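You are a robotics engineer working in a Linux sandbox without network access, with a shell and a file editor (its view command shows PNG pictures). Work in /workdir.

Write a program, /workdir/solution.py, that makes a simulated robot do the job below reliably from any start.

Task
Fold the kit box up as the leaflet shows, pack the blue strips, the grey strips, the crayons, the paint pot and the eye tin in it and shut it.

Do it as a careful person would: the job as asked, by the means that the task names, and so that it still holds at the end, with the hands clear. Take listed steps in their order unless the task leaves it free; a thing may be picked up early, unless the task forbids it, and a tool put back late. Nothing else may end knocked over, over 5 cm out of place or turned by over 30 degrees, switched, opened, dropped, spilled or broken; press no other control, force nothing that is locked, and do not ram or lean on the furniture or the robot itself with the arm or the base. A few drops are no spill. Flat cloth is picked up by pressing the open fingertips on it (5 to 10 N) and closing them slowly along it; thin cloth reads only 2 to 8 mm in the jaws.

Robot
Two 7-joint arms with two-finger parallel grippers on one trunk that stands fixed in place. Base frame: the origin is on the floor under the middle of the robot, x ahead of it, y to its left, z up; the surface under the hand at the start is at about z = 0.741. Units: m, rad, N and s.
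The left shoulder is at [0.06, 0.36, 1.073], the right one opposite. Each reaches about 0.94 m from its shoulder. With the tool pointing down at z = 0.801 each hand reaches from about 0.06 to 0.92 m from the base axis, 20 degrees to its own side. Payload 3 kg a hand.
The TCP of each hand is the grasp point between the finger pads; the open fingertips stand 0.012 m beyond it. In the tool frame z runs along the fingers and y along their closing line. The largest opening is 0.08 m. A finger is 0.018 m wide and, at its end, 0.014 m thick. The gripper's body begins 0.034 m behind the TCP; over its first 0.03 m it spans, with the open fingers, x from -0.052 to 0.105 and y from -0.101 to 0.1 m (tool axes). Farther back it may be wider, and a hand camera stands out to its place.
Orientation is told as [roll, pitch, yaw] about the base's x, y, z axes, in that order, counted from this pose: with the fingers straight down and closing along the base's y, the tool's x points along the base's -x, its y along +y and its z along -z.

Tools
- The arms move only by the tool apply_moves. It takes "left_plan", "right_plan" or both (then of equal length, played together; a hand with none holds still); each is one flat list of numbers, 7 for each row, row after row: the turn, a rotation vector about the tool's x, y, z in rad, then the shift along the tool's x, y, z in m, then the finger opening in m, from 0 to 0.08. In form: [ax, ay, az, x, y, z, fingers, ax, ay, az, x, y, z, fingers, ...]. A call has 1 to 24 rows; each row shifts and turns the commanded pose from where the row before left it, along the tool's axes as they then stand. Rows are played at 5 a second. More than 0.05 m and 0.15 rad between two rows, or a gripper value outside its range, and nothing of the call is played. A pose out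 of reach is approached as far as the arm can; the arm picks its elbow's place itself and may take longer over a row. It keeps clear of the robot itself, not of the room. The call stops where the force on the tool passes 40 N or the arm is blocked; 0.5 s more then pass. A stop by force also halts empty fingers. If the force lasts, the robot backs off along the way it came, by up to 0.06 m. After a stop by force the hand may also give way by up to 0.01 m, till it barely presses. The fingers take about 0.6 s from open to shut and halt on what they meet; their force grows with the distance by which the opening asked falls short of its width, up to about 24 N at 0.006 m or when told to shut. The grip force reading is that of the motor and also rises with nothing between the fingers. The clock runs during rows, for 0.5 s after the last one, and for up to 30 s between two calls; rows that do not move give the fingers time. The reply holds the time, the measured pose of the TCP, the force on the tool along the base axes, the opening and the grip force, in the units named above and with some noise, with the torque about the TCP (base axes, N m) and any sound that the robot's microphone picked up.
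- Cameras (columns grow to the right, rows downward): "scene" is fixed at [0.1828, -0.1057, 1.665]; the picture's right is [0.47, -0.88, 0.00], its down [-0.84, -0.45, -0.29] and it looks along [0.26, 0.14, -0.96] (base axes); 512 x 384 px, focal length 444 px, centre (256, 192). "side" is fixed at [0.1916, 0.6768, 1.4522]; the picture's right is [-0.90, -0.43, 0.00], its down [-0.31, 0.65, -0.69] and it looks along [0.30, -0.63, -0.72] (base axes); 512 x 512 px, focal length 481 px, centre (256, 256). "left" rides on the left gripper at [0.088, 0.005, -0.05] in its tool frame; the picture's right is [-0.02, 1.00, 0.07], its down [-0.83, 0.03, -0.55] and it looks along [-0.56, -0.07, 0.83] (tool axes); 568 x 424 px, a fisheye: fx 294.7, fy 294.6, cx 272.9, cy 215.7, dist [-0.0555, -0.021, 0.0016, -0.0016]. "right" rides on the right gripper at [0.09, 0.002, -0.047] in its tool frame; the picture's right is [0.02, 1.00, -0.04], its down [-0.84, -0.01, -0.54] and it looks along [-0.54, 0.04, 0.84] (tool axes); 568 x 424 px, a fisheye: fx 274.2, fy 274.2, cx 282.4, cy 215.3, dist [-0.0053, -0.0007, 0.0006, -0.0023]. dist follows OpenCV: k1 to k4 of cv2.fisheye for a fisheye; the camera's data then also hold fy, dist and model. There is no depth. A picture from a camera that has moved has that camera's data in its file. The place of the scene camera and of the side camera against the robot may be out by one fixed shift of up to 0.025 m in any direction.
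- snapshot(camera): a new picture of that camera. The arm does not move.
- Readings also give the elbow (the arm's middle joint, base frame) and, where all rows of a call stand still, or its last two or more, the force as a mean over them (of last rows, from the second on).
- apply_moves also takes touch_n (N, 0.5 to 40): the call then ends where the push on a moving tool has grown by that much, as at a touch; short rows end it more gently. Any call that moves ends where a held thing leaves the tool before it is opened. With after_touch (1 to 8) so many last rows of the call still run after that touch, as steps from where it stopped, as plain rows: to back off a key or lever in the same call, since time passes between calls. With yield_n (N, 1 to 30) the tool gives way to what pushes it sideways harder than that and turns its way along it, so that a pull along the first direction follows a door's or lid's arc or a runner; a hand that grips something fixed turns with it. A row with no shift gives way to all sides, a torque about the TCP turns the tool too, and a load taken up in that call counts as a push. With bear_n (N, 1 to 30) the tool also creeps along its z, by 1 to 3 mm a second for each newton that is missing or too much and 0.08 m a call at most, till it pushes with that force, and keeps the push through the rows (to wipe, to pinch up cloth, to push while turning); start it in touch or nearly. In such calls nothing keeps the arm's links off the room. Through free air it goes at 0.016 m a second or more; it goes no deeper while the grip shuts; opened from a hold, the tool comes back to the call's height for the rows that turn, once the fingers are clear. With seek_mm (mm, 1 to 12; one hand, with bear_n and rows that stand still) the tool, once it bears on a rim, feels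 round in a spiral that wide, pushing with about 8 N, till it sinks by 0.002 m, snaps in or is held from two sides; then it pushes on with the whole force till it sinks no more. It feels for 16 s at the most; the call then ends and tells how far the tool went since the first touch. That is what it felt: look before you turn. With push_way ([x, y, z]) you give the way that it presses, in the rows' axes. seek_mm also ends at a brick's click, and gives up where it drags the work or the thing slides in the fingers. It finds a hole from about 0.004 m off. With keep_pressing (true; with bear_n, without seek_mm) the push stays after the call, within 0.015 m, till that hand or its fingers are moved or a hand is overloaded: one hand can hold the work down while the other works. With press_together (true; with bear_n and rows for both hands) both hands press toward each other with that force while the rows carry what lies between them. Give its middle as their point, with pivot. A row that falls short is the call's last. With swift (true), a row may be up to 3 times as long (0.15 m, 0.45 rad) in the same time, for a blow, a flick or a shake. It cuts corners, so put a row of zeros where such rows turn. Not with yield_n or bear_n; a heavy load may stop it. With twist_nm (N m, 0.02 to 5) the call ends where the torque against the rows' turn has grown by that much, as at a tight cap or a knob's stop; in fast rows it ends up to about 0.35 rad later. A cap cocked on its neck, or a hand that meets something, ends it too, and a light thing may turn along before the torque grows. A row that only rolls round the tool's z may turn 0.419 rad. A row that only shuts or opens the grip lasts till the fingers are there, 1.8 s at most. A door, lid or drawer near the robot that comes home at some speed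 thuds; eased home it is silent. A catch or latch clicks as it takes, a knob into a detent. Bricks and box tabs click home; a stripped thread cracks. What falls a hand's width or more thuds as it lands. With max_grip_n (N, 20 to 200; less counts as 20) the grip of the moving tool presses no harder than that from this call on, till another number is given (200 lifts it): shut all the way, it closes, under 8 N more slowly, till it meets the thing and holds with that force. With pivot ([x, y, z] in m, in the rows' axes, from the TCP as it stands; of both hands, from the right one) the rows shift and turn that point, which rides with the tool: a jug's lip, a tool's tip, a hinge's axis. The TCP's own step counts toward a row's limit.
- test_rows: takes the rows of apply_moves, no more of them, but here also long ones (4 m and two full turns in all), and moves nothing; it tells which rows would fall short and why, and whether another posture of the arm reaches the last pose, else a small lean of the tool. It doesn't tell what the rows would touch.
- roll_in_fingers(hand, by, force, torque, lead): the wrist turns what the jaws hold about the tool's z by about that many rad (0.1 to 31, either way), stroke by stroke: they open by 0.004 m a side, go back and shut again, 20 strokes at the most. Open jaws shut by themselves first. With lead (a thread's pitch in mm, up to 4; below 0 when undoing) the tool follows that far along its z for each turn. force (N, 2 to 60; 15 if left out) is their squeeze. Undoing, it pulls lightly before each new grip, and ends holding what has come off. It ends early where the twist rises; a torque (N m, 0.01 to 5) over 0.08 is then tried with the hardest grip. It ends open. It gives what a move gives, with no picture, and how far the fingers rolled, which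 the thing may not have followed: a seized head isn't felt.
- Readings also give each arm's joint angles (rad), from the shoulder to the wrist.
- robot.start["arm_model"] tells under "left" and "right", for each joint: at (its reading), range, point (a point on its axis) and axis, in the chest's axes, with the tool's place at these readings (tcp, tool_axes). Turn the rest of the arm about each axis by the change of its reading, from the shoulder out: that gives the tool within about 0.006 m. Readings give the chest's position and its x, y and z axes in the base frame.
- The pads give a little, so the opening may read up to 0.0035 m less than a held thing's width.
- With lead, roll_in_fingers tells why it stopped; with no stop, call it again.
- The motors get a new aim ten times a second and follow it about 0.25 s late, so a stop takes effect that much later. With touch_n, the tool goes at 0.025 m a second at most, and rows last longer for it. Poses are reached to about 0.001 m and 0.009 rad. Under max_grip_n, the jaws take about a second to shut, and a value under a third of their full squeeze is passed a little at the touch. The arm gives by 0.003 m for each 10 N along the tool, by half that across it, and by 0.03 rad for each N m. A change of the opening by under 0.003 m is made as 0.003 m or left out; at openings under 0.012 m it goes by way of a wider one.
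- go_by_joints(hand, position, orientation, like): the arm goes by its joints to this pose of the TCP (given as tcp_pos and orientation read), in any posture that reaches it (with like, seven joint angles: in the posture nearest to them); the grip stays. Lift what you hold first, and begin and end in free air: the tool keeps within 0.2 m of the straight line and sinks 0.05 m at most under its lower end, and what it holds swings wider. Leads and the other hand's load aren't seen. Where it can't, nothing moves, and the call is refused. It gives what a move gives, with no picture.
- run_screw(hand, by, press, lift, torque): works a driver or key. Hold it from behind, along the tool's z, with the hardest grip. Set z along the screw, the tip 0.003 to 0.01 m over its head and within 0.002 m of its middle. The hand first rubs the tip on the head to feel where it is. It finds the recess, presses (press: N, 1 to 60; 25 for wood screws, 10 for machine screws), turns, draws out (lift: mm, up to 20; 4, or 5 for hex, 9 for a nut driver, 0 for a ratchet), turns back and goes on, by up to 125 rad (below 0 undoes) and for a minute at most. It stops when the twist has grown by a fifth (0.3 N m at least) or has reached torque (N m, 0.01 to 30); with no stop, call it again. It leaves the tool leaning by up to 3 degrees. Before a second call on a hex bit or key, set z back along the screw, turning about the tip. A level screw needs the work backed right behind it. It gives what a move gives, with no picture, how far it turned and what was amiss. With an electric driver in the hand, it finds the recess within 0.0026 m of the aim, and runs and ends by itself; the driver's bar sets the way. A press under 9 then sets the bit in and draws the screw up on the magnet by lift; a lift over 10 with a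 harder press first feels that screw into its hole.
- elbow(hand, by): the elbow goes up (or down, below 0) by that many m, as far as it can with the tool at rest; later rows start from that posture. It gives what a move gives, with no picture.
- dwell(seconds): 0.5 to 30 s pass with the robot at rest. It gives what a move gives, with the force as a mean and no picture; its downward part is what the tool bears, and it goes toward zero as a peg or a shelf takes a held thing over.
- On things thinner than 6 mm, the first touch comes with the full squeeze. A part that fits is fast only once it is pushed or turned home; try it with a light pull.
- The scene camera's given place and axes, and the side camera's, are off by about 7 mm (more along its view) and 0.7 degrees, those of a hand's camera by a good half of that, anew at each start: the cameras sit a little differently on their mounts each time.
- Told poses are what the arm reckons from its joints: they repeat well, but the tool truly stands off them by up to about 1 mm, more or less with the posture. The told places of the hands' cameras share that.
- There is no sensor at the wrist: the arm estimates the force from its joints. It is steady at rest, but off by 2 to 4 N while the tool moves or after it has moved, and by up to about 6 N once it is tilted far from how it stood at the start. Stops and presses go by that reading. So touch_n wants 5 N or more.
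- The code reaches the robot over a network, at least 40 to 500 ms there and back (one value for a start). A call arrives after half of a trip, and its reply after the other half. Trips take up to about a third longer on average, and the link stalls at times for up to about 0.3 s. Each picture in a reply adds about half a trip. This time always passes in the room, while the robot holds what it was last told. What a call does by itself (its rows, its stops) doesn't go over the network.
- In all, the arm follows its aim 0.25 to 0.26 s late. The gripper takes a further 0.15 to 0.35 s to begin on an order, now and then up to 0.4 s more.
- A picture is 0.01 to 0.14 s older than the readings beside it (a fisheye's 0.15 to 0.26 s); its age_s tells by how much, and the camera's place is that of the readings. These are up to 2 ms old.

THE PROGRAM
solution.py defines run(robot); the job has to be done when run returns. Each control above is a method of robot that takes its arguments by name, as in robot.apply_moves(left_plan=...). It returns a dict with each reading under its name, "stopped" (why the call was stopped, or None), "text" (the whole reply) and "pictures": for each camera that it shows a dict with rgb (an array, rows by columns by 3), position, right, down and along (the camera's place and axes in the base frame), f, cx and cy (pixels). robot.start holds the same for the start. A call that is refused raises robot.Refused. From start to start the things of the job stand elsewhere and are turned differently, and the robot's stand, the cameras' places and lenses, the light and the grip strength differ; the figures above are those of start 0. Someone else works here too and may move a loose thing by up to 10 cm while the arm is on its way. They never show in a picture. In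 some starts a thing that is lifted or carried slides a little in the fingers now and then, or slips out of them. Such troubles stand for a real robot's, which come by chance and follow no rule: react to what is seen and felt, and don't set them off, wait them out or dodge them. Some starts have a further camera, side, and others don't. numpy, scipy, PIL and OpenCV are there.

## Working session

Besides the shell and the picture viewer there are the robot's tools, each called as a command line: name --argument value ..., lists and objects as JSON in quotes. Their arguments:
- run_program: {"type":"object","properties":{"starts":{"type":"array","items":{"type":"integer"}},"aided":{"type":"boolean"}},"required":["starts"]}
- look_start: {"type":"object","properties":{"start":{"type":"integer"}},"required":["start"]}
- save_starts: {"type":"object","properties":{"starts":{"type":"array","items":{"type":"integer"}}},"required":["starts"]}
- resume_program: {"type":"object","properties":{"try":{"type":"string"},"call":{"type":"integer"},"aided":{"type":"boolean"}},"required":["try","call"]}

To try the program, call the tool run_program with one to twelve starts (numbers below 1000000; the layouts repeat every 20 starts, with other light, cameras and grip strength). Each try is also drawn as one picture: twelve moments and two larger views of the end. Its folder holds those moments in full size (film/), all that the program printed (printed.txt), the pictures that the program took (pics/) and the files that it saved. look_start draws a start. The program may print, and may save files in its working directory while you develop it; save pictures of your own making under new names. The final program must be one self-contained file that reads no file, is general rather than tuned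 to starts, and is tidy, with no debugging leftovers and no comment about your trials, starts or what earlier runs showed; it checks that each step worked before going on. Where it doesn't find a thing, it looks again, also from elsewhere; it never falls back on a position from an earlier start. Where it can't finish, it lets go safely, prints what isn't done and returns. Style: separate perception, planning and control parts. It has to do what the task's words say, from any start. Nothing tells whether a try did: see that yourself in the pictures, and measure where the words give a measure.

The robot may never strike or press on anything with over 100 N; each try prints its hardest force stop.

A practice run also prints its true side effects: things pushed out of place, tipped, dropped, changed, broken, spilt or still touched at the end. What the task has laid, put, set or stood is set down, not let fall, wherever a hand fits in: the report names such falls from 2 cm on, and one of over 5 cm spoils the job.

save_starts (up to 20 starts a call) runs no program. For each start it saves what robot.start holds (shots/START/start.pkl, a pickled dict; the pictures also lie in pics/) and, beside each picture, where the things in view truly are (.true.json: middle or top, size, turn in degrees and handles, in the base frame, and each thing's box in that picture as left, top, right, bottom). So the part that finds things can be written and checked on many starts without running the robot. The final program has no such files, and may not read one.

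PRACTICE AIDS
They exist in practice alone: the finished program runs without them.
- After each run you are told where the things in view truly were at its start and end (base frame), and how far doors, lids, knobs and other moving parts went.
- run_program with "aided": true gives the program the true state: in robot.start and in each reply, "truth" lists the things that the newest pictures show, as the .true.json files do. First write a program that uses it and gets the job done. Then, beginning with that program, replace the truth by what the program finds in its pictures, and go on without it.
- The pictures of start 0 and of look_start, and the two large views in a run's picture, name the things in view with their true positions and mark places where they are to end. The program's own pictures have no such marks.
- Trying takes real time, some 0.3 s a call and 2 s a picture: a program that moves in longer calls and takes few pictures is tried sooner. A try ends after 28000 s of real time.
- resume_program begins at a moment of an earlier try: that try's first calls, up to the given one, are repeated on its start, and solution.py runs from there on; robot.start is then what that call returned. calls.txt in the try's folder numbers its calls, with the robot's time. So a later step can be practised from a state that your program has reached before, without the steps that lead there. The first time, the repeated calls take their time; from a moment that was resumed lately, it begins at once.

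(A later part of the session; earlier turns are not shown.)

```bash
                self.arms.ease_off(hand, backward * (90 if backward[2] > 0.8 else 190))

    def adopt(self, box):
        self.box, self.arms.frame = box, box.frame

    def look(self, unsure=(), cameras=HANDS):
        """Measure the box from where the hands are, and make sure that it has stayed in its place."""
        before, views = self.box.frame, self.arms.views(*cameras)
        self.adopt(find_box(views, self.box, dict(unsure)))
        if self.box.frame.is_off(before, 14, 6):
            raise Trouble("the box has moved")
        return views

    def inspect(self, poses, unsure=()):
        """Measure the box from these poses over its working place, or else from higher up."""
        self.arms.frame = self.goal
        self.take_places(poses)
        views = self.arms.views(*HANDS)
        try:
            self.adopt(find_box(views, self.box, dict(unsure)))
        except Trouble:
            self.take_places({hand: aim.shifted((-30, 0, 110)) for hand, aim in poses.items()})
            views += self.arms.views(*HANDS)
            self.adopt(find_box(views, search_box(views, self.box, 200, 48, 10), dict(unsure)))
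        return views

    def take_places(self, poses):
        """Bring each hand to its pose from above and from its own end of the box."""
        arms, retreats = self.arms, {}
        self.release()
        for hand, side in OWN_END.items():
            now = arms.aim(hand)
            above = now.at_height(max(now.place[2], 125))
            back = side * max(side * (poses[hand].place[1] - now.place[1]), 0)
            retreats[hand] = [above, above.shifted((0, back, 0)).opened(80)]
        arms.move_both(retreats)
        for hand in HANDS:
            arms.swing(hand, poses[hand])
        self.waits = poses

    def step_back(self, hand):
        self.arms.move(hand, self.arms.aim(hand).at_height(HOVER + 10), self.waits[hand].opened(80))

    def land(self, hand, aim, doubt=5):
        """Set the fingertips on the card, which lies up to `doubt` above or below where it is thought."""
        self.arms.lower(hand, aim.shifted((CARD + doubt) * UP))
        if not self.arms.touch(hand, -(2 * doubt + 2) * UP, 0.85, 6):
            raise Trouble("there is no card under the hand")

    def hold(self, hand, aim, force):
        """Keep the box pressed on the table with this hand."""
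        self.arms.move(hand, aim.shifted(HOVER * UP), aim.shifted(62 * UP))
        self.land(hand, aim)
        self.holder = hand
        self.arms.press(hand, [self.arms.aim(hand)] * 6, -UP, force, keep_pressing=True)

    def release(self):
        if self.holder:
            self.arms.ease_off(self.holder, 24 * UP)
            self.holder = None


# ------------------------------------------------- finding and placing the box

def survey(job, _):
    """Find the blank and the free part of the table, and correct the cameras' mounts on the blank."""
    arms, job.table = job.arms, None
    arms.frame = Frame(TABLE_ABOUT * UP)
    for hand in HANDS:
        arms.mounts[hand][:] = 0
        arms.swing(hand, OVERVIEW[hand])
    arms.move_both({hand: [aim.opened(80)] for hand, aim in OVERVIEW.items()})
    views = arms.views(*HANDS)
    box = search_box(views, Box(Frame(vec(510, 190, TABLE_ABOUT))), 200, 60, 10)
    fit = fit_box(views, box, height=True, mounts=True, reaches=(12, 8, 5, 3, 2))
    if fit.share < 0.4:
        raise Trouble("the blank is not to be seen")
    job.adopt(fit.box)
    land_on_blank(job, 18)
    job.adopt(job.box.moved((np.mean([arms.at(hand).place[2] for hand in HANDS]) - CARD) * UP))
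    leave_blank(job)
    arms.frame = Frame(job.box.frame.origin)
    for poses in ROUND_THE_BLANK:
        for hand in HANDS:
            arms.swing(hand, poses[hand])
        views += arms.views(*HANDS)
    job.adopt(fit_box(views, job.box, mounts=True, reaches=(12, 8, 5, 3, 2, 2)).box)
    for pair in (views[:2], views[-2:]):
        if find_box(pair, job.box, {}).frame.is_off(job.box.frame, 3, 1.5):
            raise Trouble("the pictures of the blank disagree")
    job.table = Table(views[:2], job.box)


def land_on_blank(job, doubt):
    aims = on_blank(job.box.frame.yaw)
    job.arms.move_both({hand: [aim.at_height(HOVER), aim.at_height(55)] for hand, aim in aims.items()})
    for hand, aim in aims.items():
        job.land(hand, aim, doubt)


def leave_blank(job):
    aims = {hand: job.arms.aim(hand) for hand in HANDS}
    job.arms.move_both({hand: [aim.shifted(60 * UP), aim.shifted((-40, 0, 150)).opened(80)]
                        for hand, aim in aims.items()})


def drag_blank(job, grip=0.82, stroke=80):
    """Drag the blank one stroke toward its goal; it follows the fingertips by the share `grip`."""
    arms, now = job.arms, job.box.frame
    land_on_blank(job, 5)
    shift, yaw = now.from_base(job.goal.origin) / grip, (job.goal.yaw - now.yaw) / grip
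    starts = {hand: arms.at(hand) for hand in HANDS}
    length = max(np.linalg.norm(shift + turn("z", yaw) @ start.place - start.place) for start in starts.values())
    part, ramp = min(1, stroke / length), np.cumsum(np.minimum(np.arange(1, 25), 6))
    arms.play({hand: [Aim(shift * k + turn("z", yaw * k) @ start.place, turn("z", yaw * k) @ start.axes)
                      for k in part * ramp / ramp[-1]] for hand, start in starts.items()}, bear_n=7)
    job.adopt(job.box.moved(grip * part * now.axes @ shift, grip * part * yaw))
    leave_blank(job)
    job.adopt(find_box(arms.views(*HANDS), job.box, {}))


def grip_tray(job):
    job.take_places(waiting_for({RIGHT: on_front_wall(0, 40), LEFT: Aim((0, 260, 0), attitude(-90))}))
    job.arms.move(RIGHT, on_front_wall(HOVER, 40), on_front_wall(60, 40))
    job.look()
    job.arms.lower(RIGHT, on_front_wall(20, 40))
    job.arms.move(RIGHT, on_front_wall(20, 7))
    if not 8 < job.arms.width(RIGHT) < 14:
        raise Trouble("the front wall is not in the jaws")


def carry_tray(job):
    job.adopt(replace(job.box, frame=job.goal))
    job.arms.move(RIGHT, on_front_wall(20.5, 7), step=8)


def let_go_of_tray(job):
    for z, opening in ((19.5, None), (19.5, 40), (HOVER, 40)):
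        job.arms.move(RIGHT, on_front_wall(z, opening))


def choose_place(job, room):
    if room != job.room:
        job.room, job.goal = room, best_frame(job.table, room, job.arms.shoulders, job.box.frame)


def bring_box(job, room, distance=20, angle=6):
    """Bring the box to the place that offers this room, if it is farther off than allowed."""
    choose_place(job, room)
    for _ in range(8):
        if not job.box.frame.is_off(job.goal, distance, angle):
            return
        if job.box.fold("front wall") > 80:
            grip_tray(job)
            carry_tray(job)
            let_go_of_tray(job)
        else:
            drag_blank(job)
        distance, angle = 6, 2
    raise Trouble("the box does not follow the hands")


# ------------------------------------------------------------------- folding

def find_rim(arms, hand, beside, inward):
    """Set the fingertips on the table right by a flat panel's rim, coming from the aim `beside` it."""
    arms.move(hand, beside.at_height(HOVER), beside.at_height(40))
    arms.lower(hand, beside.at_height(8))
    arms.move(hand, beside.at_height(1.4), step=2)
    if not arms.touch(hand, 16 * inward):
        raise Trouble("the card's rim is not to be felt")
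    arms.shift(hand, -inward)
    arms.touch(hand, -4.4 * UP, 0.4)


def lift_flap(arms, plan, fold):
    """Lift a flap by friction on its rim until a finger can push it; return how far off plan that ends.

    A flat one is lifted twice: after the first time it stands high enough for a surer hold.
    """
    hand, out = plan.flap.hand, plan.out
    if fold < 7:
        find_rim(arms, hand, plan.beside(0, 6), -out)
        low, fold = arms.at(hand, plan.point), 10
        plan.root[2] = low.place[2]
        arms.press(hand, plan.lifting(low, [0] * 6 + [2, 6, 12, 19, 26, 33]), -out, 12)
        arms.move(hand, low.shifted(8 * out + 18 * UP), low.shifted(8 * out + 4 * UP), step=5)
        arms.move(hand, low.shifted(3 * out + UP), step=2)
    else:
        arms.move(hand, plan.beside(fold, 6).at_height(HOVER))
        arms.lower(hand, plan.beside(fold, 6))
    if not arms.touch(hand, -15 * out):
        raise Trouble("the card's rim is not to be felt")
    touching, angles = arms.at(hand, plan.point), fold + vec(0, 0, 0, 0, 2, 6, 11, 16, 21, 26)
    plan.root[:2] = (touching.place - plan.rim(fold))[:2]
    arms.press(hand, plan.lifting(touching, angles), -out, 12)
    return angles[-1], arms.at(hand, plan.point).place - plan.pushing(angles[-1]).place


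def fold_flap(job, name):
    arms, plan, flap, fold = job.arms, FlapPlan(name), FLAPS[name], job.box.fold(name)
    hand, holder = flap.hand, other_hand(flap.hand)
    bring_box(job, TRAY_ROOM if name in SIDES else LID_ROOM)
    job.take_places(waiting_for({hand: plan.beside(0, 0), holder: flap.holder}))
    job.hold(holder, flap.holder, 29)
    job.look()
    if fold < 30:
        fold, offset = lift_flap(arms, plan, fold)
    else:
        start, offset = plan.pushing(fold).shifted(10 * plan.out), 0
        arms.move(hand, start.at_height(HOVER))
        arms.lower(hand, start)
        if fold > flap.rest - 12:
            job.overfolds[name] = min(job.overfolds[name] + 1.4 * (flap.rest - fold), flap.overfold + 10)
    arms.move(hand, *(plan.pushing(angle).shifted(offset * np.interp(angle, (fold + 9, 90), (1, 0)))
                      for angle in np.linspace(fold + 4, 100, 10)))
    arms.move(hand, *(plan.pushing(angle) for angle in np.linspace(105, job.overfolds[name], 14)), slack=9)
    if flap.seconds:
        arms.wait(flap.seconds)
    arms.move(hand, *plan.leaving(job.overfolds[name]))
    job.step_back(hand)
    job.adopt(job.box.folded({name: flap.rest}))


def flaps_down(job, names, poses):
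    job.inspect(poses, dict.fromkeys(names, range(0, 115, 6)))
    return [name for name in names if job.box.fold(name) < FLAPS[name].rest - 4]


def fold_ear(job, name):
    arms, ear, side = job.arms, EARS[name], PANELS[name].parent
    sweep, pinch, leave = ear_plan(name, job.box.fold(side))
    bring_box(job, TRAY_ROOM)
    job.take_places(waiting_for({ear.hand: sweep[0], other_hand(ear.hand): ear.holder}))
    job.hold(other_hand(ear.hand), ear.holder, 20)
    job.look()
    arms.move(ear.hand, sweep[0].at_height(HOVER))
    arms.lower(ear.hand, sweep[0])
    arms.move(ear.hand, *sweep, step=7)
    arms.move(ear.hand, *pinch)
    arms.move(ear.hand, *leave, step=15)
    job.step_back(ear.hand)
    job.adopt(job.box.folded({name: 88, side: 87 if "front" in name else 83}))


def ears_out(job):
    job.inspect(OVER_TRAY, {**dict.fromkeys(SIDES, range(70, 100, 5)), **dict.fromkeys(EARS, (-12, 5, 25, 45, 88))})
    return [name for name in EARS if job.box.fold(name) < 60]


def fold_front(job, _):
    """Raise the front wall, roll the inner wall over the ears and press its tabs home."""
    arms, plan, inward = job.arms, FrontPlan(), vec(0, 1, 0)
    bring_box(job, TRAY_ROOM)
    job.take_places(waiting_for({RIGHT: Aim((0, -60, 0), attitude(90)), LEFT: ON_BACK_WALL}))
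    job.hold(LEFT, ON_BACK_WALL, 29)
    job.look()
    find_rim(arms, RIGHT, plan.before_rim(), inward)
    arms.press(RIGHT, plan.lifting(arms.at(RIGHT, plan.FIRST).place), inward, 12)
    raising = plan.raising()
    for aims in (raising[:2], raising[2:4], raising[4:]):
        arms.move(RIGHT, *aims, step=5)
    job.adopt(job.box.folded({"front wall": 84}))
    job.look({"front wall": range(0, 91, 12)})
    if job.box.fold("front wall") < 45:
        raise Trouble("the front wall has slipped off the finger")
    for aim in plan.rolling():
        arms.push(RIGHT, aim)
    for _ in range(6):
        now = arms.at(RIGHT)
        arms.press(RIGHT, [now.opened(6)] * 10 + [now.opened(12)] * 14, -UP, 30)
        if "click" in arms.reply["text"]:
            break
    arms.move(RIGHT, plan.astride(40, -73, 20, 30), plan.astride(40, -73, HOVER, 30), step=8)
    job.adopt(job.box.folded(dict.fromkeys(("front wall", "wall top", "inner wall", *SIDES), 89)))


def front_loose(job):
    """Unless its tabs hold it, the front wall springs far out."""
    job.inspect(OVER_TRAY, {"front wall": range(0, 91, 10)})
    return ["front wall"] * int(job.box.fold("front wall") < 80)


def raise_back_wall(job, _):
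    """Tip the tray so that the left hand gets under the lid, and crease the back wall upright."""
    arms, gripping, shares = job.arms, on_front_wall(20, 6), np.linspace(0, 1, 13)
    choose_place(job, PACK_ROOM)
    grip_tray(job)
    carry_tray(job)
    arms.move(LEFT, behind_lid(320, 120, 65))
    arms.move(RIGHT, *(tipped(gripping, tip) for tip in np.linspace(2, 30, 12)))
    arms.move(LEFT, under_lid(30, 15, 65), step=15)
    arms.move_both({RIGHT: [tipped(gripping, 30 - 30 * k) for k in shares],
                    LEFT: [under_lid(30 - 30 * k, 18 + 37 * k, 65 - 10 * k) for k in shares]})
    arms.move(LEFT, under_lid(0, 62, 55), under_lid(0, 72, 55), behind_lid(112, 120, 55), behind_lid(100, 90, 52),
              behind_lid(88, 68, 45), behind_lid(76, 60, 40), step=8)
    arms.wait(15)
    arms.move(LEFT, behind_lid(100, 90, 52), behind_lid(127, 158, 55),
              *(under_lid(0, slope, 58) for slope in (60, 48, 36)), behind_lid(280, 110, 55), step=15)
    let_go_of_tray(job)
    job.adopt(job.box.folded({"back wall": 40}))


def back_wall_down(job):
    if job.box.fold("back wall") > 0:
        job.inspect(BY_OPEN_BOX, {"back wall": range(0, 91, 4)})
    return ["back wall"] * int(job.box.fold("back wall") < 28)


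# ------------------------------------------------------------------- packing

def locate(job, name):
    """Look for the loose things from above, moving on until the named one is among them."""
    arms, box, loose = job.arms, job.box.frame.origin, [other for other in KINDS if other not in job.packed]
    spots = [job.things[name].top[:2]] if name in job.things else []
    for x, y in spots + [(470, -150), (470, 0), box[:2], (470, -320), (380, -150), (560, -150)]:
        views = []
        for aside in (-45, 45):
            arms.swing(RIGHT, arms.from_base(looking_down_at(np.clip(x, 430, 530) + aside, y, box[2])))
            views += arms.views(RIGHT)
        grid = level_grid(260, 720, y - 180, y + 200, box[2] + 28, 2)
        found = {other: find_thing(views, other, job.things.get(other), grid) for other in loose}
        job.things.update({other: thing for other, thing in found.items() if thing})
        if found[name]:
            return
    raise Trouble(f"the {name} cannot be found")


def grasp_for(job, name):
    others = [thing.rim() for other, thing in {**job.things, **job.packed}.items() if other != name]
    return plan_grasp(job.things[name], np.concatenate([job.box.rim(), *others]))


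def make_room(job, name):
    """Push a neighbour that is too near for a finger a little away from the thing."""
    arms, grasp = job.arms, grasp_for(job, name)
    aim = arms.from_base(prying(job.things[name], grasp))
    arms.move(RIGHT, aim.shifted(70 * UP), aim.shifted(30 * UP))
    arms.lower(RIGHT, aim)
    arms.touch(RIGHT, -14 * UP, 0.7)
    arms.shift(RIGHT, UP)
    arms.touch(RIGHT, (12 - grasp.leeway) * grasp.tight_side @ arms.frame.axes, 1.5, 10)
    arms.move(RIGHT, arms.aim(RIGHT).shifted(50 * UP), aim.shifted(90 * UP).opened(80))


def pick(job, name):
    """Take the thing in the jaws, after a last look from just above it; return it as they hold it."""
    arms = job.arms
    aim = arms.from_base(grasp_for(job, name).aim)
    arms.move(RIGHT, aim.at_height(HOVER + 20).opened(70), aim.at_height(58).opened(70))
    thing = best_match(arms.views(RIGHT), [job.things[name]], ON_ITS_LEVEL)
    if not thing or np.linalg.norm(thing.top - job.things[name].top) > 8:
        raise Trouble(f"the {name} has moved")
    job.things[name] = thing
    aim = arms.from_base(grasp_for(job, name).aim)
    arms.move(RIGHT, *[aim.at_height(56)] * 3)
    arms.lower(RIGHT, aim)
    arms.play({RIGHT: [aim.opened(0)]}, max_grip_n=20)
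    if not -6 < arms.width(RIGHT) - thing.size[1] < 4:
        raise Trouble(f"the {name} is not in the jaws")
    tcp, axes = arms.measured(RIGHT)
    return replace(thing, top=thing.top - axes[:, 1] * ((thing.top - tcp) @ axes[:, 1]))


def place(job, thing):
    """Carry the held thing over its slot, allow for how it has slid in the jaws, and set it down."""
    arms, grip, width = job.arms, job.arms.measured(RIGHT), job.arms.width(RIGHT)
    before = best_match(arms.views(RIGHT), [thing], IN_THE_JAWS)
    top, yaw = slot(thing, job.packed.get("blue strips", thing))
    aim = Aim(top, attitude(yaw), None, (thing.top - grip[0]) @ grip[1])
    height = 62 + thing.size[2]
    arms.move(RIGHT, arms.aim(RIGHT, aim.point).at_height(height), step=10)
    check_held(arms, thing.name, width)
    arms.move(RIGHT, aim.at_height(height), step=18)
    check_held(arms, thing.name, width)
    views, hover = job.look(cameras=[RIGHT]), arms.measured(RIGHT)
    after = before and best_match(views, [before.carried(grip, hover)], IN_THE_JAWS)
    if after:
        aim = replace(aim, point=aim.point + (after.carried(hover, grip).top - before.top) @ grip[1])
    arms.move(RIGHT, aim.at_height(height))
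    if not arms.touch(RIGHT, (top[2] + 7 - height) * UP, 4, 8):
        arms.touch(RIGHT, -17 * UP, 0.75, 6)
    arms.ease_off(RIGHT, 0, width + 7)
    job.things[thing.name] = job.packed[thing.name] = thing.carried(grip, arms.measured(RIGHT))
    arms.move(RIGHT, arms.aim(RIGHT).at_height(60), step=10)
    if thing.name == "blue strips":
        beside = Aim(top + (thing.size[1] / 2 + FINGER + 8, 0, -tip_depth(thing)), aim.axes, 0)
        arms.move(RIGHT, beside.at_height(60))
        arms.lower(RIGHT, beside)
        arms.touch(RIGHT, (-8 - ELBOW_ROOM, 0, 0), 2, 10)
        arms.move(RIGHT, beside, beside.at_height(60), step=15)


def check_held(arms, name, width):
    if arms.width(RIGHT) < width - 5:
        raise Trouble(f"the {name} has slipped out of the jaws")


def pack(job, name):
    job.packed.pop(name, None)
    locate(job, name)
    for _ in range(2):
        if grasp_for(job, name).leeway < 4:
            make_room(job, name)
            locate(job, name)
    place(job, pick(job, name))


def unpacked(job, name):
    if name in job.packed:
        views = job.inspect(BY_OPEN_BOX)[1::2]
        thing = best_match(views, [job.packed[name]], FREE * (1, 1, 1, 1, 1, 1, 0))
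        if thing:
            job.things[name] = job.packed[name] = thing
            if lies_inside(thing, job.box):
                return []
    return [name]


# ------------------------------------------------------------------ shutting

def lower_lid(job):
    """Bring the lid down till its tuck is over the front wall; the right hand keeps the tray in place."""
    arms, leant = job.arms, attitude(90, 40, -90)
    backstop = Aim((0, -78.5, 41), leant, 60, NOSE)
    closing = [behind_lid(*on_lid(fold, distance), np.interp(fold, (10, 45, 70), (48, 40, 20)), 18)
               for fold, distance in ((8, 35), (16, 36), (25, 37), (33, 39), (40, 42),
                                      (46, 46), (52, 52), (58, 60), (64, 68), (70, 75))]
    job.hold(RIGHT, Aim((0, -72.5, WALL), leant, 60, HEEL), 16)
    job.look()
    arms.move(LEFT, behind_lid(320, 110, 55, 18), behind_lid(280, 80, 55, 18), under_lid(0, 26, 55, 18))
    arms.move(LEFT, *(under_lid(0, slope, 55, 18) for slope in (36, 48, 60, 72)), behind_lid(112, 120, 55, 18),
              behind_lid(98, 88, 52, 18), closing[0], step=12)
    arms.move(LEFT, *closing[1:5], step=4)
    job.release()
    arms.move(RIGHT, backstop.shifted((0, -14, 34)), backstop.shifted((0, -14, 0)), backstop, step=12)
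    arms.move(LEFT, *closing[5:], step=4)
    arms.move(LEFT, *(astride_lid(70, yaw, -7) for yaw in np.linspace(-90, 0, 14)), astride_lid(70))
    arms.move(RIGHT, backstop.shifted((-15, -36, 9)), against_tuck(70, 35).shifted((0, -18, 15)))


def shut(job, _):
    """Lower the lid, bend its tuck in behind the front wall and press it home."""
    arms, tucked = job.arms, against_tuck(72.5, 108)
    lower_lid(job)
    arms.move(RIGHT, *(against_tuck(70, fold) for fold in (35, 35, 50, 60, 70, 80, 90, 100, 108)))
    arms.move_both({RIGHT: [tucked], LEFT: [astride_lid(72.5)]})
    arms.move(LEFT, astride_lid(77.5), step=2)
    arms.move_both({RIGHT: [tucked.shifted((0, -8, 0))], LEFT: [astride_lid(80)]}, step=3)
    arms.move_both({RIGHT: [tucked.shifted((0, -40, 10))], LEFT: [astride_lid(85)]}, step=10)
    arms.move(LEFT, astride_lid(88.5), step=2)
    arms.wait(20)
    arms.shift(LEFT, (0, 4, 60), step=3)
    job.adopt(job.box.folded({"back wall": 89, "lid": 91, "tuck": 90}))


def lid_open(job):
    poses = BY_SHUT_BOX if job.box.fold("lid") > 80 else BY_OPEN_BOX
    job.inspect(poses, {"back wall": range(20, 91, 5), "lid": range(0, 94, 3)})
    return ["lid"] * int(job.box.fold("back wall") + job.box.fold("lid") < 175)


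# ------------------------------------------------------------------- the job

STEPS = [
    ("find the blank", lambda job: [] if job.table else ["blank"], survey),
    ("bring the blank within reach",
     lambda job: [] if job.goal and not job.box.frame.is_off(job.goal, 6, 2) else [TRAY_ROOM],
     partial(bring_box, distance=6, angle=2)),
    ("fold the sides up", partial(flaps_down, names=SIDES, poses=OVER_TRAY), fold_flap),
    ("fold the ears in", ears_out, fold_ear),
    ("lock the front wall", front_loose, fold_front),
    ("crease the lid's flaps", partial(flaps_down, names=LID_FLAPS, poses=OVER_LID), fold_flap),
    ("raise the back wall", back_wall_down, raise_back_wall),
    *((f"pack the {name}", partial(unpacked, name=name), pack) for name in KINDS),
    ("shut the lid", lid_open, shut),
]


def run(robot):
    job = Job(robot)
    for index, step in enumerate(STEPS):
        try:
            job.attempt(*step)
        except (Trouble, robot.Refused):
            print("Not done:", "; ".join(title for title, _, _ in STEPS[index:]))
            return
    print("The box is folded, packed and shut.")
E
python3 - <<'E'
p='/workdir/src/1_models.py'; s=open(p).read()
s=s.replace('field, replace\n','field, replace\nfrom functools import partial\n'); open(p,'w').write(s)
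p='/workdir/src/5_moves.py'; s=open(p).read()
s=s.replace('''    def beside(self, gap, z):
        return Aim(self.root + self.out * (self.flap.length + gap) + z * UP, self.axes, 0, self.point)
''','''    def beside(self, angle, gap):
        aim = Aim(self.root + self.rim(angle) + gap * self.out, self.axes, 0, self.point)
        return aim.at_height(max(aim.place[2] - 8, 1.5))
''').replace('''}


class FlapPlan''','''}
SIDES, LID_FLAPS = ("near side", "far side"), ("near wing", "far wing", "tuck")


class FlapPlan''').replace('''    def before_rim(self, z):
        return self.finger(self.FIRST, (-45, -185, z)''','''    def before_rim(self):
        return self.finger(self.FIRST, (-45, -185, 0)''')
a=s.index('        return [self.astride(52, *at)'); b=s.index('def on_front_wall')
s=s[:a]+'''        """The inner finger draws outward as it bends the inner wall down, to keep the front wall off the ears."""
        return [self.astride(*at) for at in (
            (52, -75, 70, 56), (52, -63, 66, 40), (52, -65.5, 58, 40), (52, -66, 47, 40), (52, -65.5, 37, 33),
            (52, -68, 30, 26), (52, -70.5, 24, 20), (52, -70.5, 16, 20), (40, -73, 15, 14), (40, -73, 13, 9))]


'''+s[b:]
open(p,'w').write(s)

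p='/workdir/dev/hooks.py'; s=open(p).read()
s=s.replace('steps = job.steps()','steps = STEPS').replace("first = names.index(st['name'])","first = names.index(RENAME.get(st['name'], st['name']))\n        job.goal = job.goal or (job.box and first > 1 and job.box.frame) or None")
s=s.replace('def freeze(o):','''RENAME = {'pack': 'pack the blue strips'}
_ft = fit_thing; _bm = best_match
def best_match(views, guesses, doubt):
    global fit_thing
    fits = []
    def fit_thing(*a): fits.append(_ft(*a)); return fits[-1]
    x = _bm(views, guesses, doubt); t = Dev.things.get(guesses[0].name); o = ''
    if x:
        o = f'{Dev.job.box.frame.from_base(x.top)} y{x.yaw:.0f} tilt{np.degrees(np.arccos(min(1, x.axes[2, 2]))):.0f}'
        if t: o += f" err{x.top - np.r_[t['centre'][:2], t['foot_top_z'][1]] * 1000} {wrap(x.yaw - t['yaw'], 180):.0f} L{x.size[0] - t['size'][0] * 1000:.1f}"
    log(f'  THING#{Dev.n} {guesses[0].name}', ' '.join(f'{l:.2f}' for _, l in fits), o); return x
def freeze(o):''')
s=s.replace('''            if rep.get('stopped'): out.append''','''            for k in KINDS:
                t = Dev.things.get(k); c = t and np.r_[F.from_base(np.array(t['centre']) * 1000), t['yaw'] - F.yaw, t.get('tilt', 0)]
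                if t and np.abs(np.r_[np.array(t['centre']) * 1000, t.get('tilt', 0)] - Dev.shown.get(k, 0)).max() > 2.5:
                    if k in Dev.shown: out.append(f'{k.split()[0]}{c.round().astype(int).tolist()}'.replace(', ', ','))
                    Dev.shown[k] = np.r_[np.array(t['centre']) * 1000, t.get('tilt', 0)]
            if rep.get('stopped'): out.append''')
open(p,'w').write(s)
p='/workdir/dev/mock.py'; s=open(p).read()
s=s.replace("if 'Job' in f.f_code.co_qualname or 'Work' in f.f_code.co_qualname:","if 'prog_all' in f.f_code.co_filename and 'Arms' not in f.f_code.co_qualname:")
a=s.index("    P.Job.look="); b=s.index("    for h,yy")
s=s[:a]+"    P.find_box=lambda v,b,u:b; P.Arms.views=lambda *a:[]; job.goal=F; P.Arms.width=lambda s,h:max(9,s.reply[h+'_grip_width']*1000)\n"+s[b:]
s=s.replace("job.steps()[first:last+1]","[x for x in P.STEPS[first:last+1] if 'pack' not in x[0]]").replace("try: st() if callable(st) else st[1](*st[2:])","try: [st[2](job,x) for x in st[1](job)]; st[1](job)")
open(p,'w').write(s)
E
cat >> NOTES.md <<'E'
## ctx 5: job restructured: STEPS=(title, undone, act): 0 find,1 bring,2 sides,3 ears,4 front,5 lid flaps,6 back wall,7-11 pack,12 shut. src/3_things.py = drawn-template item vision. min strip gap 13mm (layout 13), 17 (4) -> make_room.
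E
python3 dev/mock.py 2 12 455,145,0; ./mk 052 15
```

```text
frame 455 145 0
    fold the sides up TROUBLE something is in the hand's way
resume 052_start11 call 332 pack/tmp/prog_all.py:768: RuntimeWarning: divide by zero encountered in scalar divide
  wall = HALF_X + 40 * cos(side_fold) / sin(side_fold)
/tmp/prog_all.py:771: RuntimeWarning: invalid value encountered in multiply
  return Aim(across * (wall - inward) + along * (73 + beyond) + z * UP, attitude(EARS[name].yaw), opening)
/tmp/prog_all.py:771: RuntimeWarning: invalid value encountered in scalar subtract
  return Aim(across * (wall - inward) + along * (73 + beyond) + z * UP, attitude(EARS[name].yaw), opening)
numpy/linalg/_linalg.py:2431: RuntimeWarning: invalid value encountered in det
  r = _umath_linalg.det(a, signature=signature)
Traceback (most recent call last):
  File "/workdir/dev/mock.py", line 62, in <module>
    for f in sys.argv[3:] or ['455,140,0','470,270,0','440,210,6','470,200,-6']: dry(int(sys.argv[1]),int(sys.argv[2]),*eval(f))
                                                                                 ~~~^^^^^^^^^^^^^^^^^^^^^^^^^^^^^^^^^^^^^^^^^^^^
  File "/workdir/dev/mock.py", line 57, in dry
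    try: [st[2](job,x) for x in st[1](job)]; st[1](job)
          ~~~~~^^^^^^^
  File "/tmp/prog_all.py", line 1347, in fold_ear
    job.take_places(waiting_for({ear.hand: sweep[0], other_hand(ear.hand): ear.holder}))
    ~~~~~~~~~~~~~~~^^^^^^^^^^^^^^^^^^^^^^^^^^^^^^^^^^^^^^^^^^^^^^^^^^^^^^^^^^^^^^^^^^^^^
  File "/tmp/prog_all.py", line 1149, in take_places
    arms.move_both(retreats)
    ~~~~~~~~~~~~~~^^^^^^^^^^
  File "/tmp/prog_all.py", line 1001, in move_both
    stopped = self.play(ways, step)
  File "/tmp/prog_all.py", line 988, in play
    self.reply = self.robot.apply_moves(**plans, **options)
                 ~~~~~~~~~~~~~~~~~~~~~~^^^^^^^^^^^^^^^^^^^^
  File "/workdir/dev/mock.py", line 38, in apply_moves
    q=A.ik(h,*pose[h],s.q[h])
  File "/workdir/dev/arm.py", line 21, in ik
    P,X,t,Q=fk(h,q); e=np.r_[p-t,Rot.from_matrix(R@Q.T).as_rotvec()*.3]; J=np.c_[np.cross(X,t-P),X*.3].T
                                 ~~~~~~~~~~~~~~~^^^^^^^
  File "scipy/spatial/transform/_rotation.pyx", line 1159, in scipy.spatial.transform._rotation.Rotation.from_matrix
numpy.linalg.LinAlgError: SVD did not converge
```

resume_program --try "052_start11" --call 332 --aided true

```text
start 11: the program ran to its end; ended at 781 s after 52 calls; force stops 0; side effects: none; picture: runs/053_start11/film.png
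truly, at the start (base frame, m): kit box middle [0.522, 0.119, 0.748], turned -11.0 degrees; blue strips middle [0.477, -0.178, 0.763], turned 111.0 degrees; kit box inside top [0.523, 0.12, 0.749], turned -11.0 degrees; grey strips middle [0.546, -0.16, 0.763], turned 87.0 degrees; crayons middle [0.347, -0.171, 0.763], turned 78.0 degrees; paint pot middle [0.415, -0.11, 0.773], turned 67.0 degrees; eye tin middle [0.415, -0.187, 0.766], turned 105.0 degrees; box leaflet middle [0.775, 0.121, 0.879], turned -102.0 degrees; kit box right back ear middle [0.644, 0.197, 0.748], turned to 0.0 degrees (shut 90.0, open 0.0); kit box right side middle [0.626, 0.099, 0.748], turned to 0.0 degrees (shut 90.0, open 0.0); kit box back wall middle [0.541, 0.217, 0.748], turned to -0.0 degrees (shut 90.0, open 0.0); kit box right lid wing middle [0.652, 0.296, 0.748], turned to 0.0 degrees (shut 90.0, open 0.0); kit box lid middle [0.558, 0.311, 0.748], turned to 0.0 degrees (shut 90.0, open 0.0); kit box right front ear middle [0.607, -0.001, 0.748], turned to -0.0 degrees (shut 90.0, open 0.0); kit box front wall middle [0.504, 0.02, 0.748], turned to -0.0 degrees (shut 90.0, open 0.0); kit box left back ear middle [0.437, 0.236, 0.748], turned to 0.0 degrees (shut 90.0, open 0.0)
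truly, at the end (base frame, m): kit box middle [0.464, 0.151, 0.748], turned 0.0 degrees; blue strips middle [0.477, -0.178, 0.763], turned 111.0 degrees; kit box inside top [0.464, 0.152, 0.749], turned 0.0 degrees; grey strips middle [0.546, -0.16, 0.763], turned 87.0 degrees; crayons middle [0.347, -0.171, 0.763], turned 78.0 degrees; paint pot middle [0.415, -0.11, 0.773], turned 67.0 degrees; eye tin middle [0.415, -0.187, 0.766], turned 105.0 degrees; packing board middle [0.444, -0.17, 0.751], turned -95.0 degrees; kit box wall top middle [0.464, 0.077, 0.795], turned to 83.0 degrees (shut 90.0, open 0.0); kit box front wall middle [0.464, 0.074, 0.772], turned to 89.4 degrees (shut 90.0, open 0.0); kit box right front ear middle [0.517, 0.077, 0.772], turned to 89.6 degrees (shut 90.0, open 0.0); kit box inner wall middle [0.464, 0.081, 0.773], turned to 96.0 degrees (shut 90.0, open 0.0); kit box right side middle [0.546, 0.151, 0.772], turned to 89.2 degrees (shut 90.0, open 0.0); kit box left side middle [0.382, 0.15, 0.772], turned to 89.2 degrees (shut 90.0, open 0.0); box leaflet middle [0.775, 0.121, 0.879], turned -102.0 degrees; kit box right back ear middle [0.519, 0.225, 0.772], turned to 87.5 degrees (shut 90.0, open 0.0)
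truly, parts that move: kit box right back ear turns from 90 (shut) to 0 (open) degrees: 0 at the start, 0 to 90 on the way, 87.5 at the end; kit box right side turns from 90 (shut) to 0 (open) degrees: 0 at the start, 0 to 89.2 on the way, 89.2 at the end; kit box back wall turns from 90 (shut) to 0 (open) degrees: -0 at the start, -0.2 to 90.5 on the way, 43.7 at the end; kit box right lid wing turns from 90 (shut) to 0 (open) degrees: 0 at the start, 0 to 159.5 on the way, 91.9 at the end; kit box lid turns from 90 (shut) to 0 (open) degrees: 0 at the start, -1.4 to 11.3 on the way, 0.3 at the end; kit box right front ear turns from 90 (shut) to 0 (open) degrees: -0 at the start, -12.4 to 165.6 on the way, 89.6 at the end; kit box front wall turns from 90 (shut) to 0 (open) degrees: -0 at the start, -0 to 90.6 on the way, 89.4 at the end; kit box left back ear turns from 90 (shut) to 0 (open) degrees: 0 at the start, 0 to 90 on the way, 87.6 at the end
FAILED pack the blue strips could not pack the blue strips
```

```bash
cd /workdir && ./lg 053 | head -120; cat mk; cat lg
```

```text
053_start11
== 7 pack the blue strips call 332 t=697.5
#333 swing<locate | r[-38.7,-240.3,165.0] F[0,0,0] g40.5 | BW=44 ffe=90 fw=92 FW=89 IW=96 nfe=90 nw=92 t=64 WT=83 | box[-2, 1, 0] y0
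#336 swing<locate | r[50.7,-238.7,164.9] F[-1,0,1] g40.5
  THING#338 blue strips 0.97 0.10 0.97 0.77 [  13.5 -327.4   24.7] y110 tilt0 err[ 0.   0.2 -0.4] -1 L-1.9
  THING#338 grey strips 0.51 0.92 0.83 0.92 [  81.9 -308.6   25.3] y87 tilt0 err[-0.5  0.5  0.2] -0 L-2.2
  THING#338 crayons 0.41 0.40 0.38 0.30 
  THING#338 paint pot 0.90 0.32 0.90 0.42 [ -49.  -260.    44.6] y67 tilt0 err[0.  0.  0.5] 0 L-0.5
  THING#338 eye tin 0.83 0.34 0.83 0.34 [ -48.5 -336.9   31.6] y103 tilt0 err[-0.   0.2  0.5] -2 L-1.2
#339 pick<pack | r[15.3,-327.8,57.8] F[0,-1,1] g70.6 | fbe=88 nbe=88
  THING#341 blue strips 0.85 
  SAY pack the blue strips: the blue strips has moved
#342 ease_off<back_off | l[-3.8,285.9,102.3] F[-3,-1,1] g72.1
#343 ease_off<back_off | l[-4.7,442.0,212.1] F[-3,-1,2] g72.1
#344 ease_off<back_off | r[16.4,-328.7,58.5] F[0,0,2] g76.5
#345 ease_off<back_off | r[16.0,-328.2,148.3] F[0,-1,0] g76.5
#346 swing<locate | r[-31.8,-267.2,165.5] F[0,-2,0] g76.5 | ns=89
#349 swing<locate | r[58.3,-267.0,165.3] F[0,-1,0] g76.5 | fs=89
  THING#351 blue strips 0.96 [  13.8 -327.4   24.4] y111 tilt0 err[ 0.3  0.2 -0.7] -0 L-2.3
  THING#351 grey strips 0.93 [  82.  -308.7   25.4] y87 tilt0 err[-0.3  0.5  0.3] -0 L-2.1
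  THING#351 crayons 0.41 0.29 0.69 0.37 [-116.2 -321.4   23.8] y78 tilt0 err[ 0.3  0.1 -1.3] -0 L0.5
  THING#351 paint pot 0.91 [ -49.1 -259.7   44.1] y67 tilt0 err[-0.1  0.4 -0.1] 0 L-0.4
  THING#351 eye tin 0.65 [ -48.3 -337.1   31.5] y103 tilt1 err[0.1 0.  0.4] -2 L-1.3
#352 pick<pack | r[14.9,-326.7,57.1] F[0,-2,1] g70.6
  THING#354 blue strips 0.85 
  SAY pack the blue strips: the blue strips has moved
#355 ease_off<back_off | l[-4.7,441.6,211.8] F[-3,-1,3] g78.0
#356 ease_off<back_off | l[-6.0,597.0,320.7] F[-3,0,2] g78.0
#357 ease_off<back_off | r[15.1,-327.1,57.4] F[0,-1,0] g76.5
#358 ease_off<back_off | r[14.8,-327.0,147.2] F[1,0,0] g76.5
#359 swing<locate | r[-32.0,-268.0,165.0] F[0,-1,0] g76.5
#362 swing<locate | r[58.9,-266.9,165.0] F[0,-1,1] g76.5
  THING#364 blue strips 0.95 [  13.7 -327.3   24.5] y111 tilt0 err[ 0.2  0.4 -0.6] -0 L-2.5
  THING#364 grey strips 0.93 [  81.8 -308.7   25.7] y87 tilt0 err[-0.5  0.5  0.6] -0 L-2.3
  THING#364 crayons 0.70 [-116.  -321.4   24.1] y78 tilt0 err[ 0.5  0.2 -1. ] -0 L0.4
  THING#364 paint pot 0.91 [ -49.  -259.9   44.4] y67 tilt0 err[-0.   0.2  0.2] 0 L-0.5
  THING#364 eye tin 0.65 [ -48.3 -337.    31.8] y103 tilt2 err[0.1 0.1 0.7] -2 L-1.4
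#365 pick<pack | r[14.8,-326.5,57.6] F[0,0,2] g70.6
  THING#367 blue strips 0.84 
  SAY pack the blue strips: the blue strips has moved
#368 ease_off<back_off | l[-6.0,597.0,320.6] F[-4,-1,1] g78.0
#369 ease_off<back_off | l[-4.7,661.8,366.0] F[-4,-1,3] g78.0
#370 ease_off<back_off | r[14.6,-326.6,57.7] F[0,0,2] g76.5
#371 ease_off<back_off | r[14.2,-327.3,147.1] F[0,0,0] g76.5
#372 swing<locate | r[-31.3,-267.9,165.5] F[-1,-1,-1] g76.5
#375 swing<locate | r[58.7,-267.1,165.6] F[-2,-2,0] g76.5
  THING#377 blue strips 0.96 [  13.7 -327.4   24.5] y111 tilt0 err[ 0.2  0.2 -0.7] -0 L-2.6
  THING#377 grey strips 0.93 [  81.9 -308.7   25.5] y87 tilt1 err[-0.4  0.5  0.3] -0 L-2.1
  THING#377 crayons 0.70 [-115.8 -321.6   24.5] y78 tilt0 err[ 0.8 -0.  -0.7] -0 L0.3
  THING#377 paint pot 0.90 [ -48.9 -260.1   44.6] y67 tilt1 err[ 0.1 -0.1  0.4] 0 L-0.5
  THING#377 eye tin 0.64 [ -48.3 -337.1   31.9] y103 tilt2 err[ 0.1 -0.   0.7] -2 L-1.3
#378 pick<pack | r[14.8,-326.6,57.5] F[-1,0,1] g70.6
  THING#380 blue strips 0.85 
  SAY pack the blue strips: the blue strips has moved
#381 ease_off<back_off | l[-4.7,662.0,366.1] F[-3,-1,2] g78.0
#382 ease_off<back_off | l[-5.1,662.1,367.2] F[-4,-1,2] g78.0
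#383 ease_off<back_off | r[15.4,-327.3,56.7] F[0,0,1] g76.5
#384 ease_off<back_off | r[15.1,-327.2,146.3] F[0,-1,0] g76.5
FAILED could not pack the blue strips
== end 384 781.3 {'t': 64, 'WT': 83, 'FW': 89, 'IW': 96, 'ffe': 90, 'nfe': 90, 'fw': 92, 'nw': 92, 'BW': 44, 'fbe': 88, 'nbe': 88, 'ns': 89, 'fs': 89}
#!/usr/bin/env python3
"""mk [until=NAME] [RUN STEP] | mk final"""
import sys,glob,base64,zlib,pickle
a=sys.argv[1:]; src=''.join(open(f).read() for f in sorted(glob.glob('/workdir/src/[0-9]_*.py')))
if a!=['final']:
    until=[x[6:] for x in a if x.startswith('until=')]; a=[x for x in a if '=' not in x]; state=None
    if a:
        d=sorted(glob.glob('/workdir/runs/'+a[0]+'*'))[-1]; b=open(f'{d}/state{int(a[1]):02d}.pkl','rb').read()
        st=pickle.loads(b); state=base64.b64encode(zlib.compress(b)).decode(); print('resume',d.split('/')[-1],'call',st['n'],st['name'])
    src+=open('/workdir/dev/hooks.py').read()+f'STATE = {state!r}\nUNTIL = {(until or [None])[0]!r}\n'
    for x in sys.argv[1:]:
        if x.startswith('with='): src+=open('/workdir/dev/'+x[5:]+'.py').read()
compile(src,'s','exec'); open('/workdir/solution.py','w').write(src)
#!/bin/bash
# lg RUNGLOB|-N [grep pattern]
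if [[ $1 == -* ]]; then ds=$(ls -d /workdir/runs/* | sort | tail $1); else ds=$(ls -d /workdir/runs/$1*); fi
for d in $ds; do basename $d; grep -E "${2:-.}" $d/log.txt; done
```

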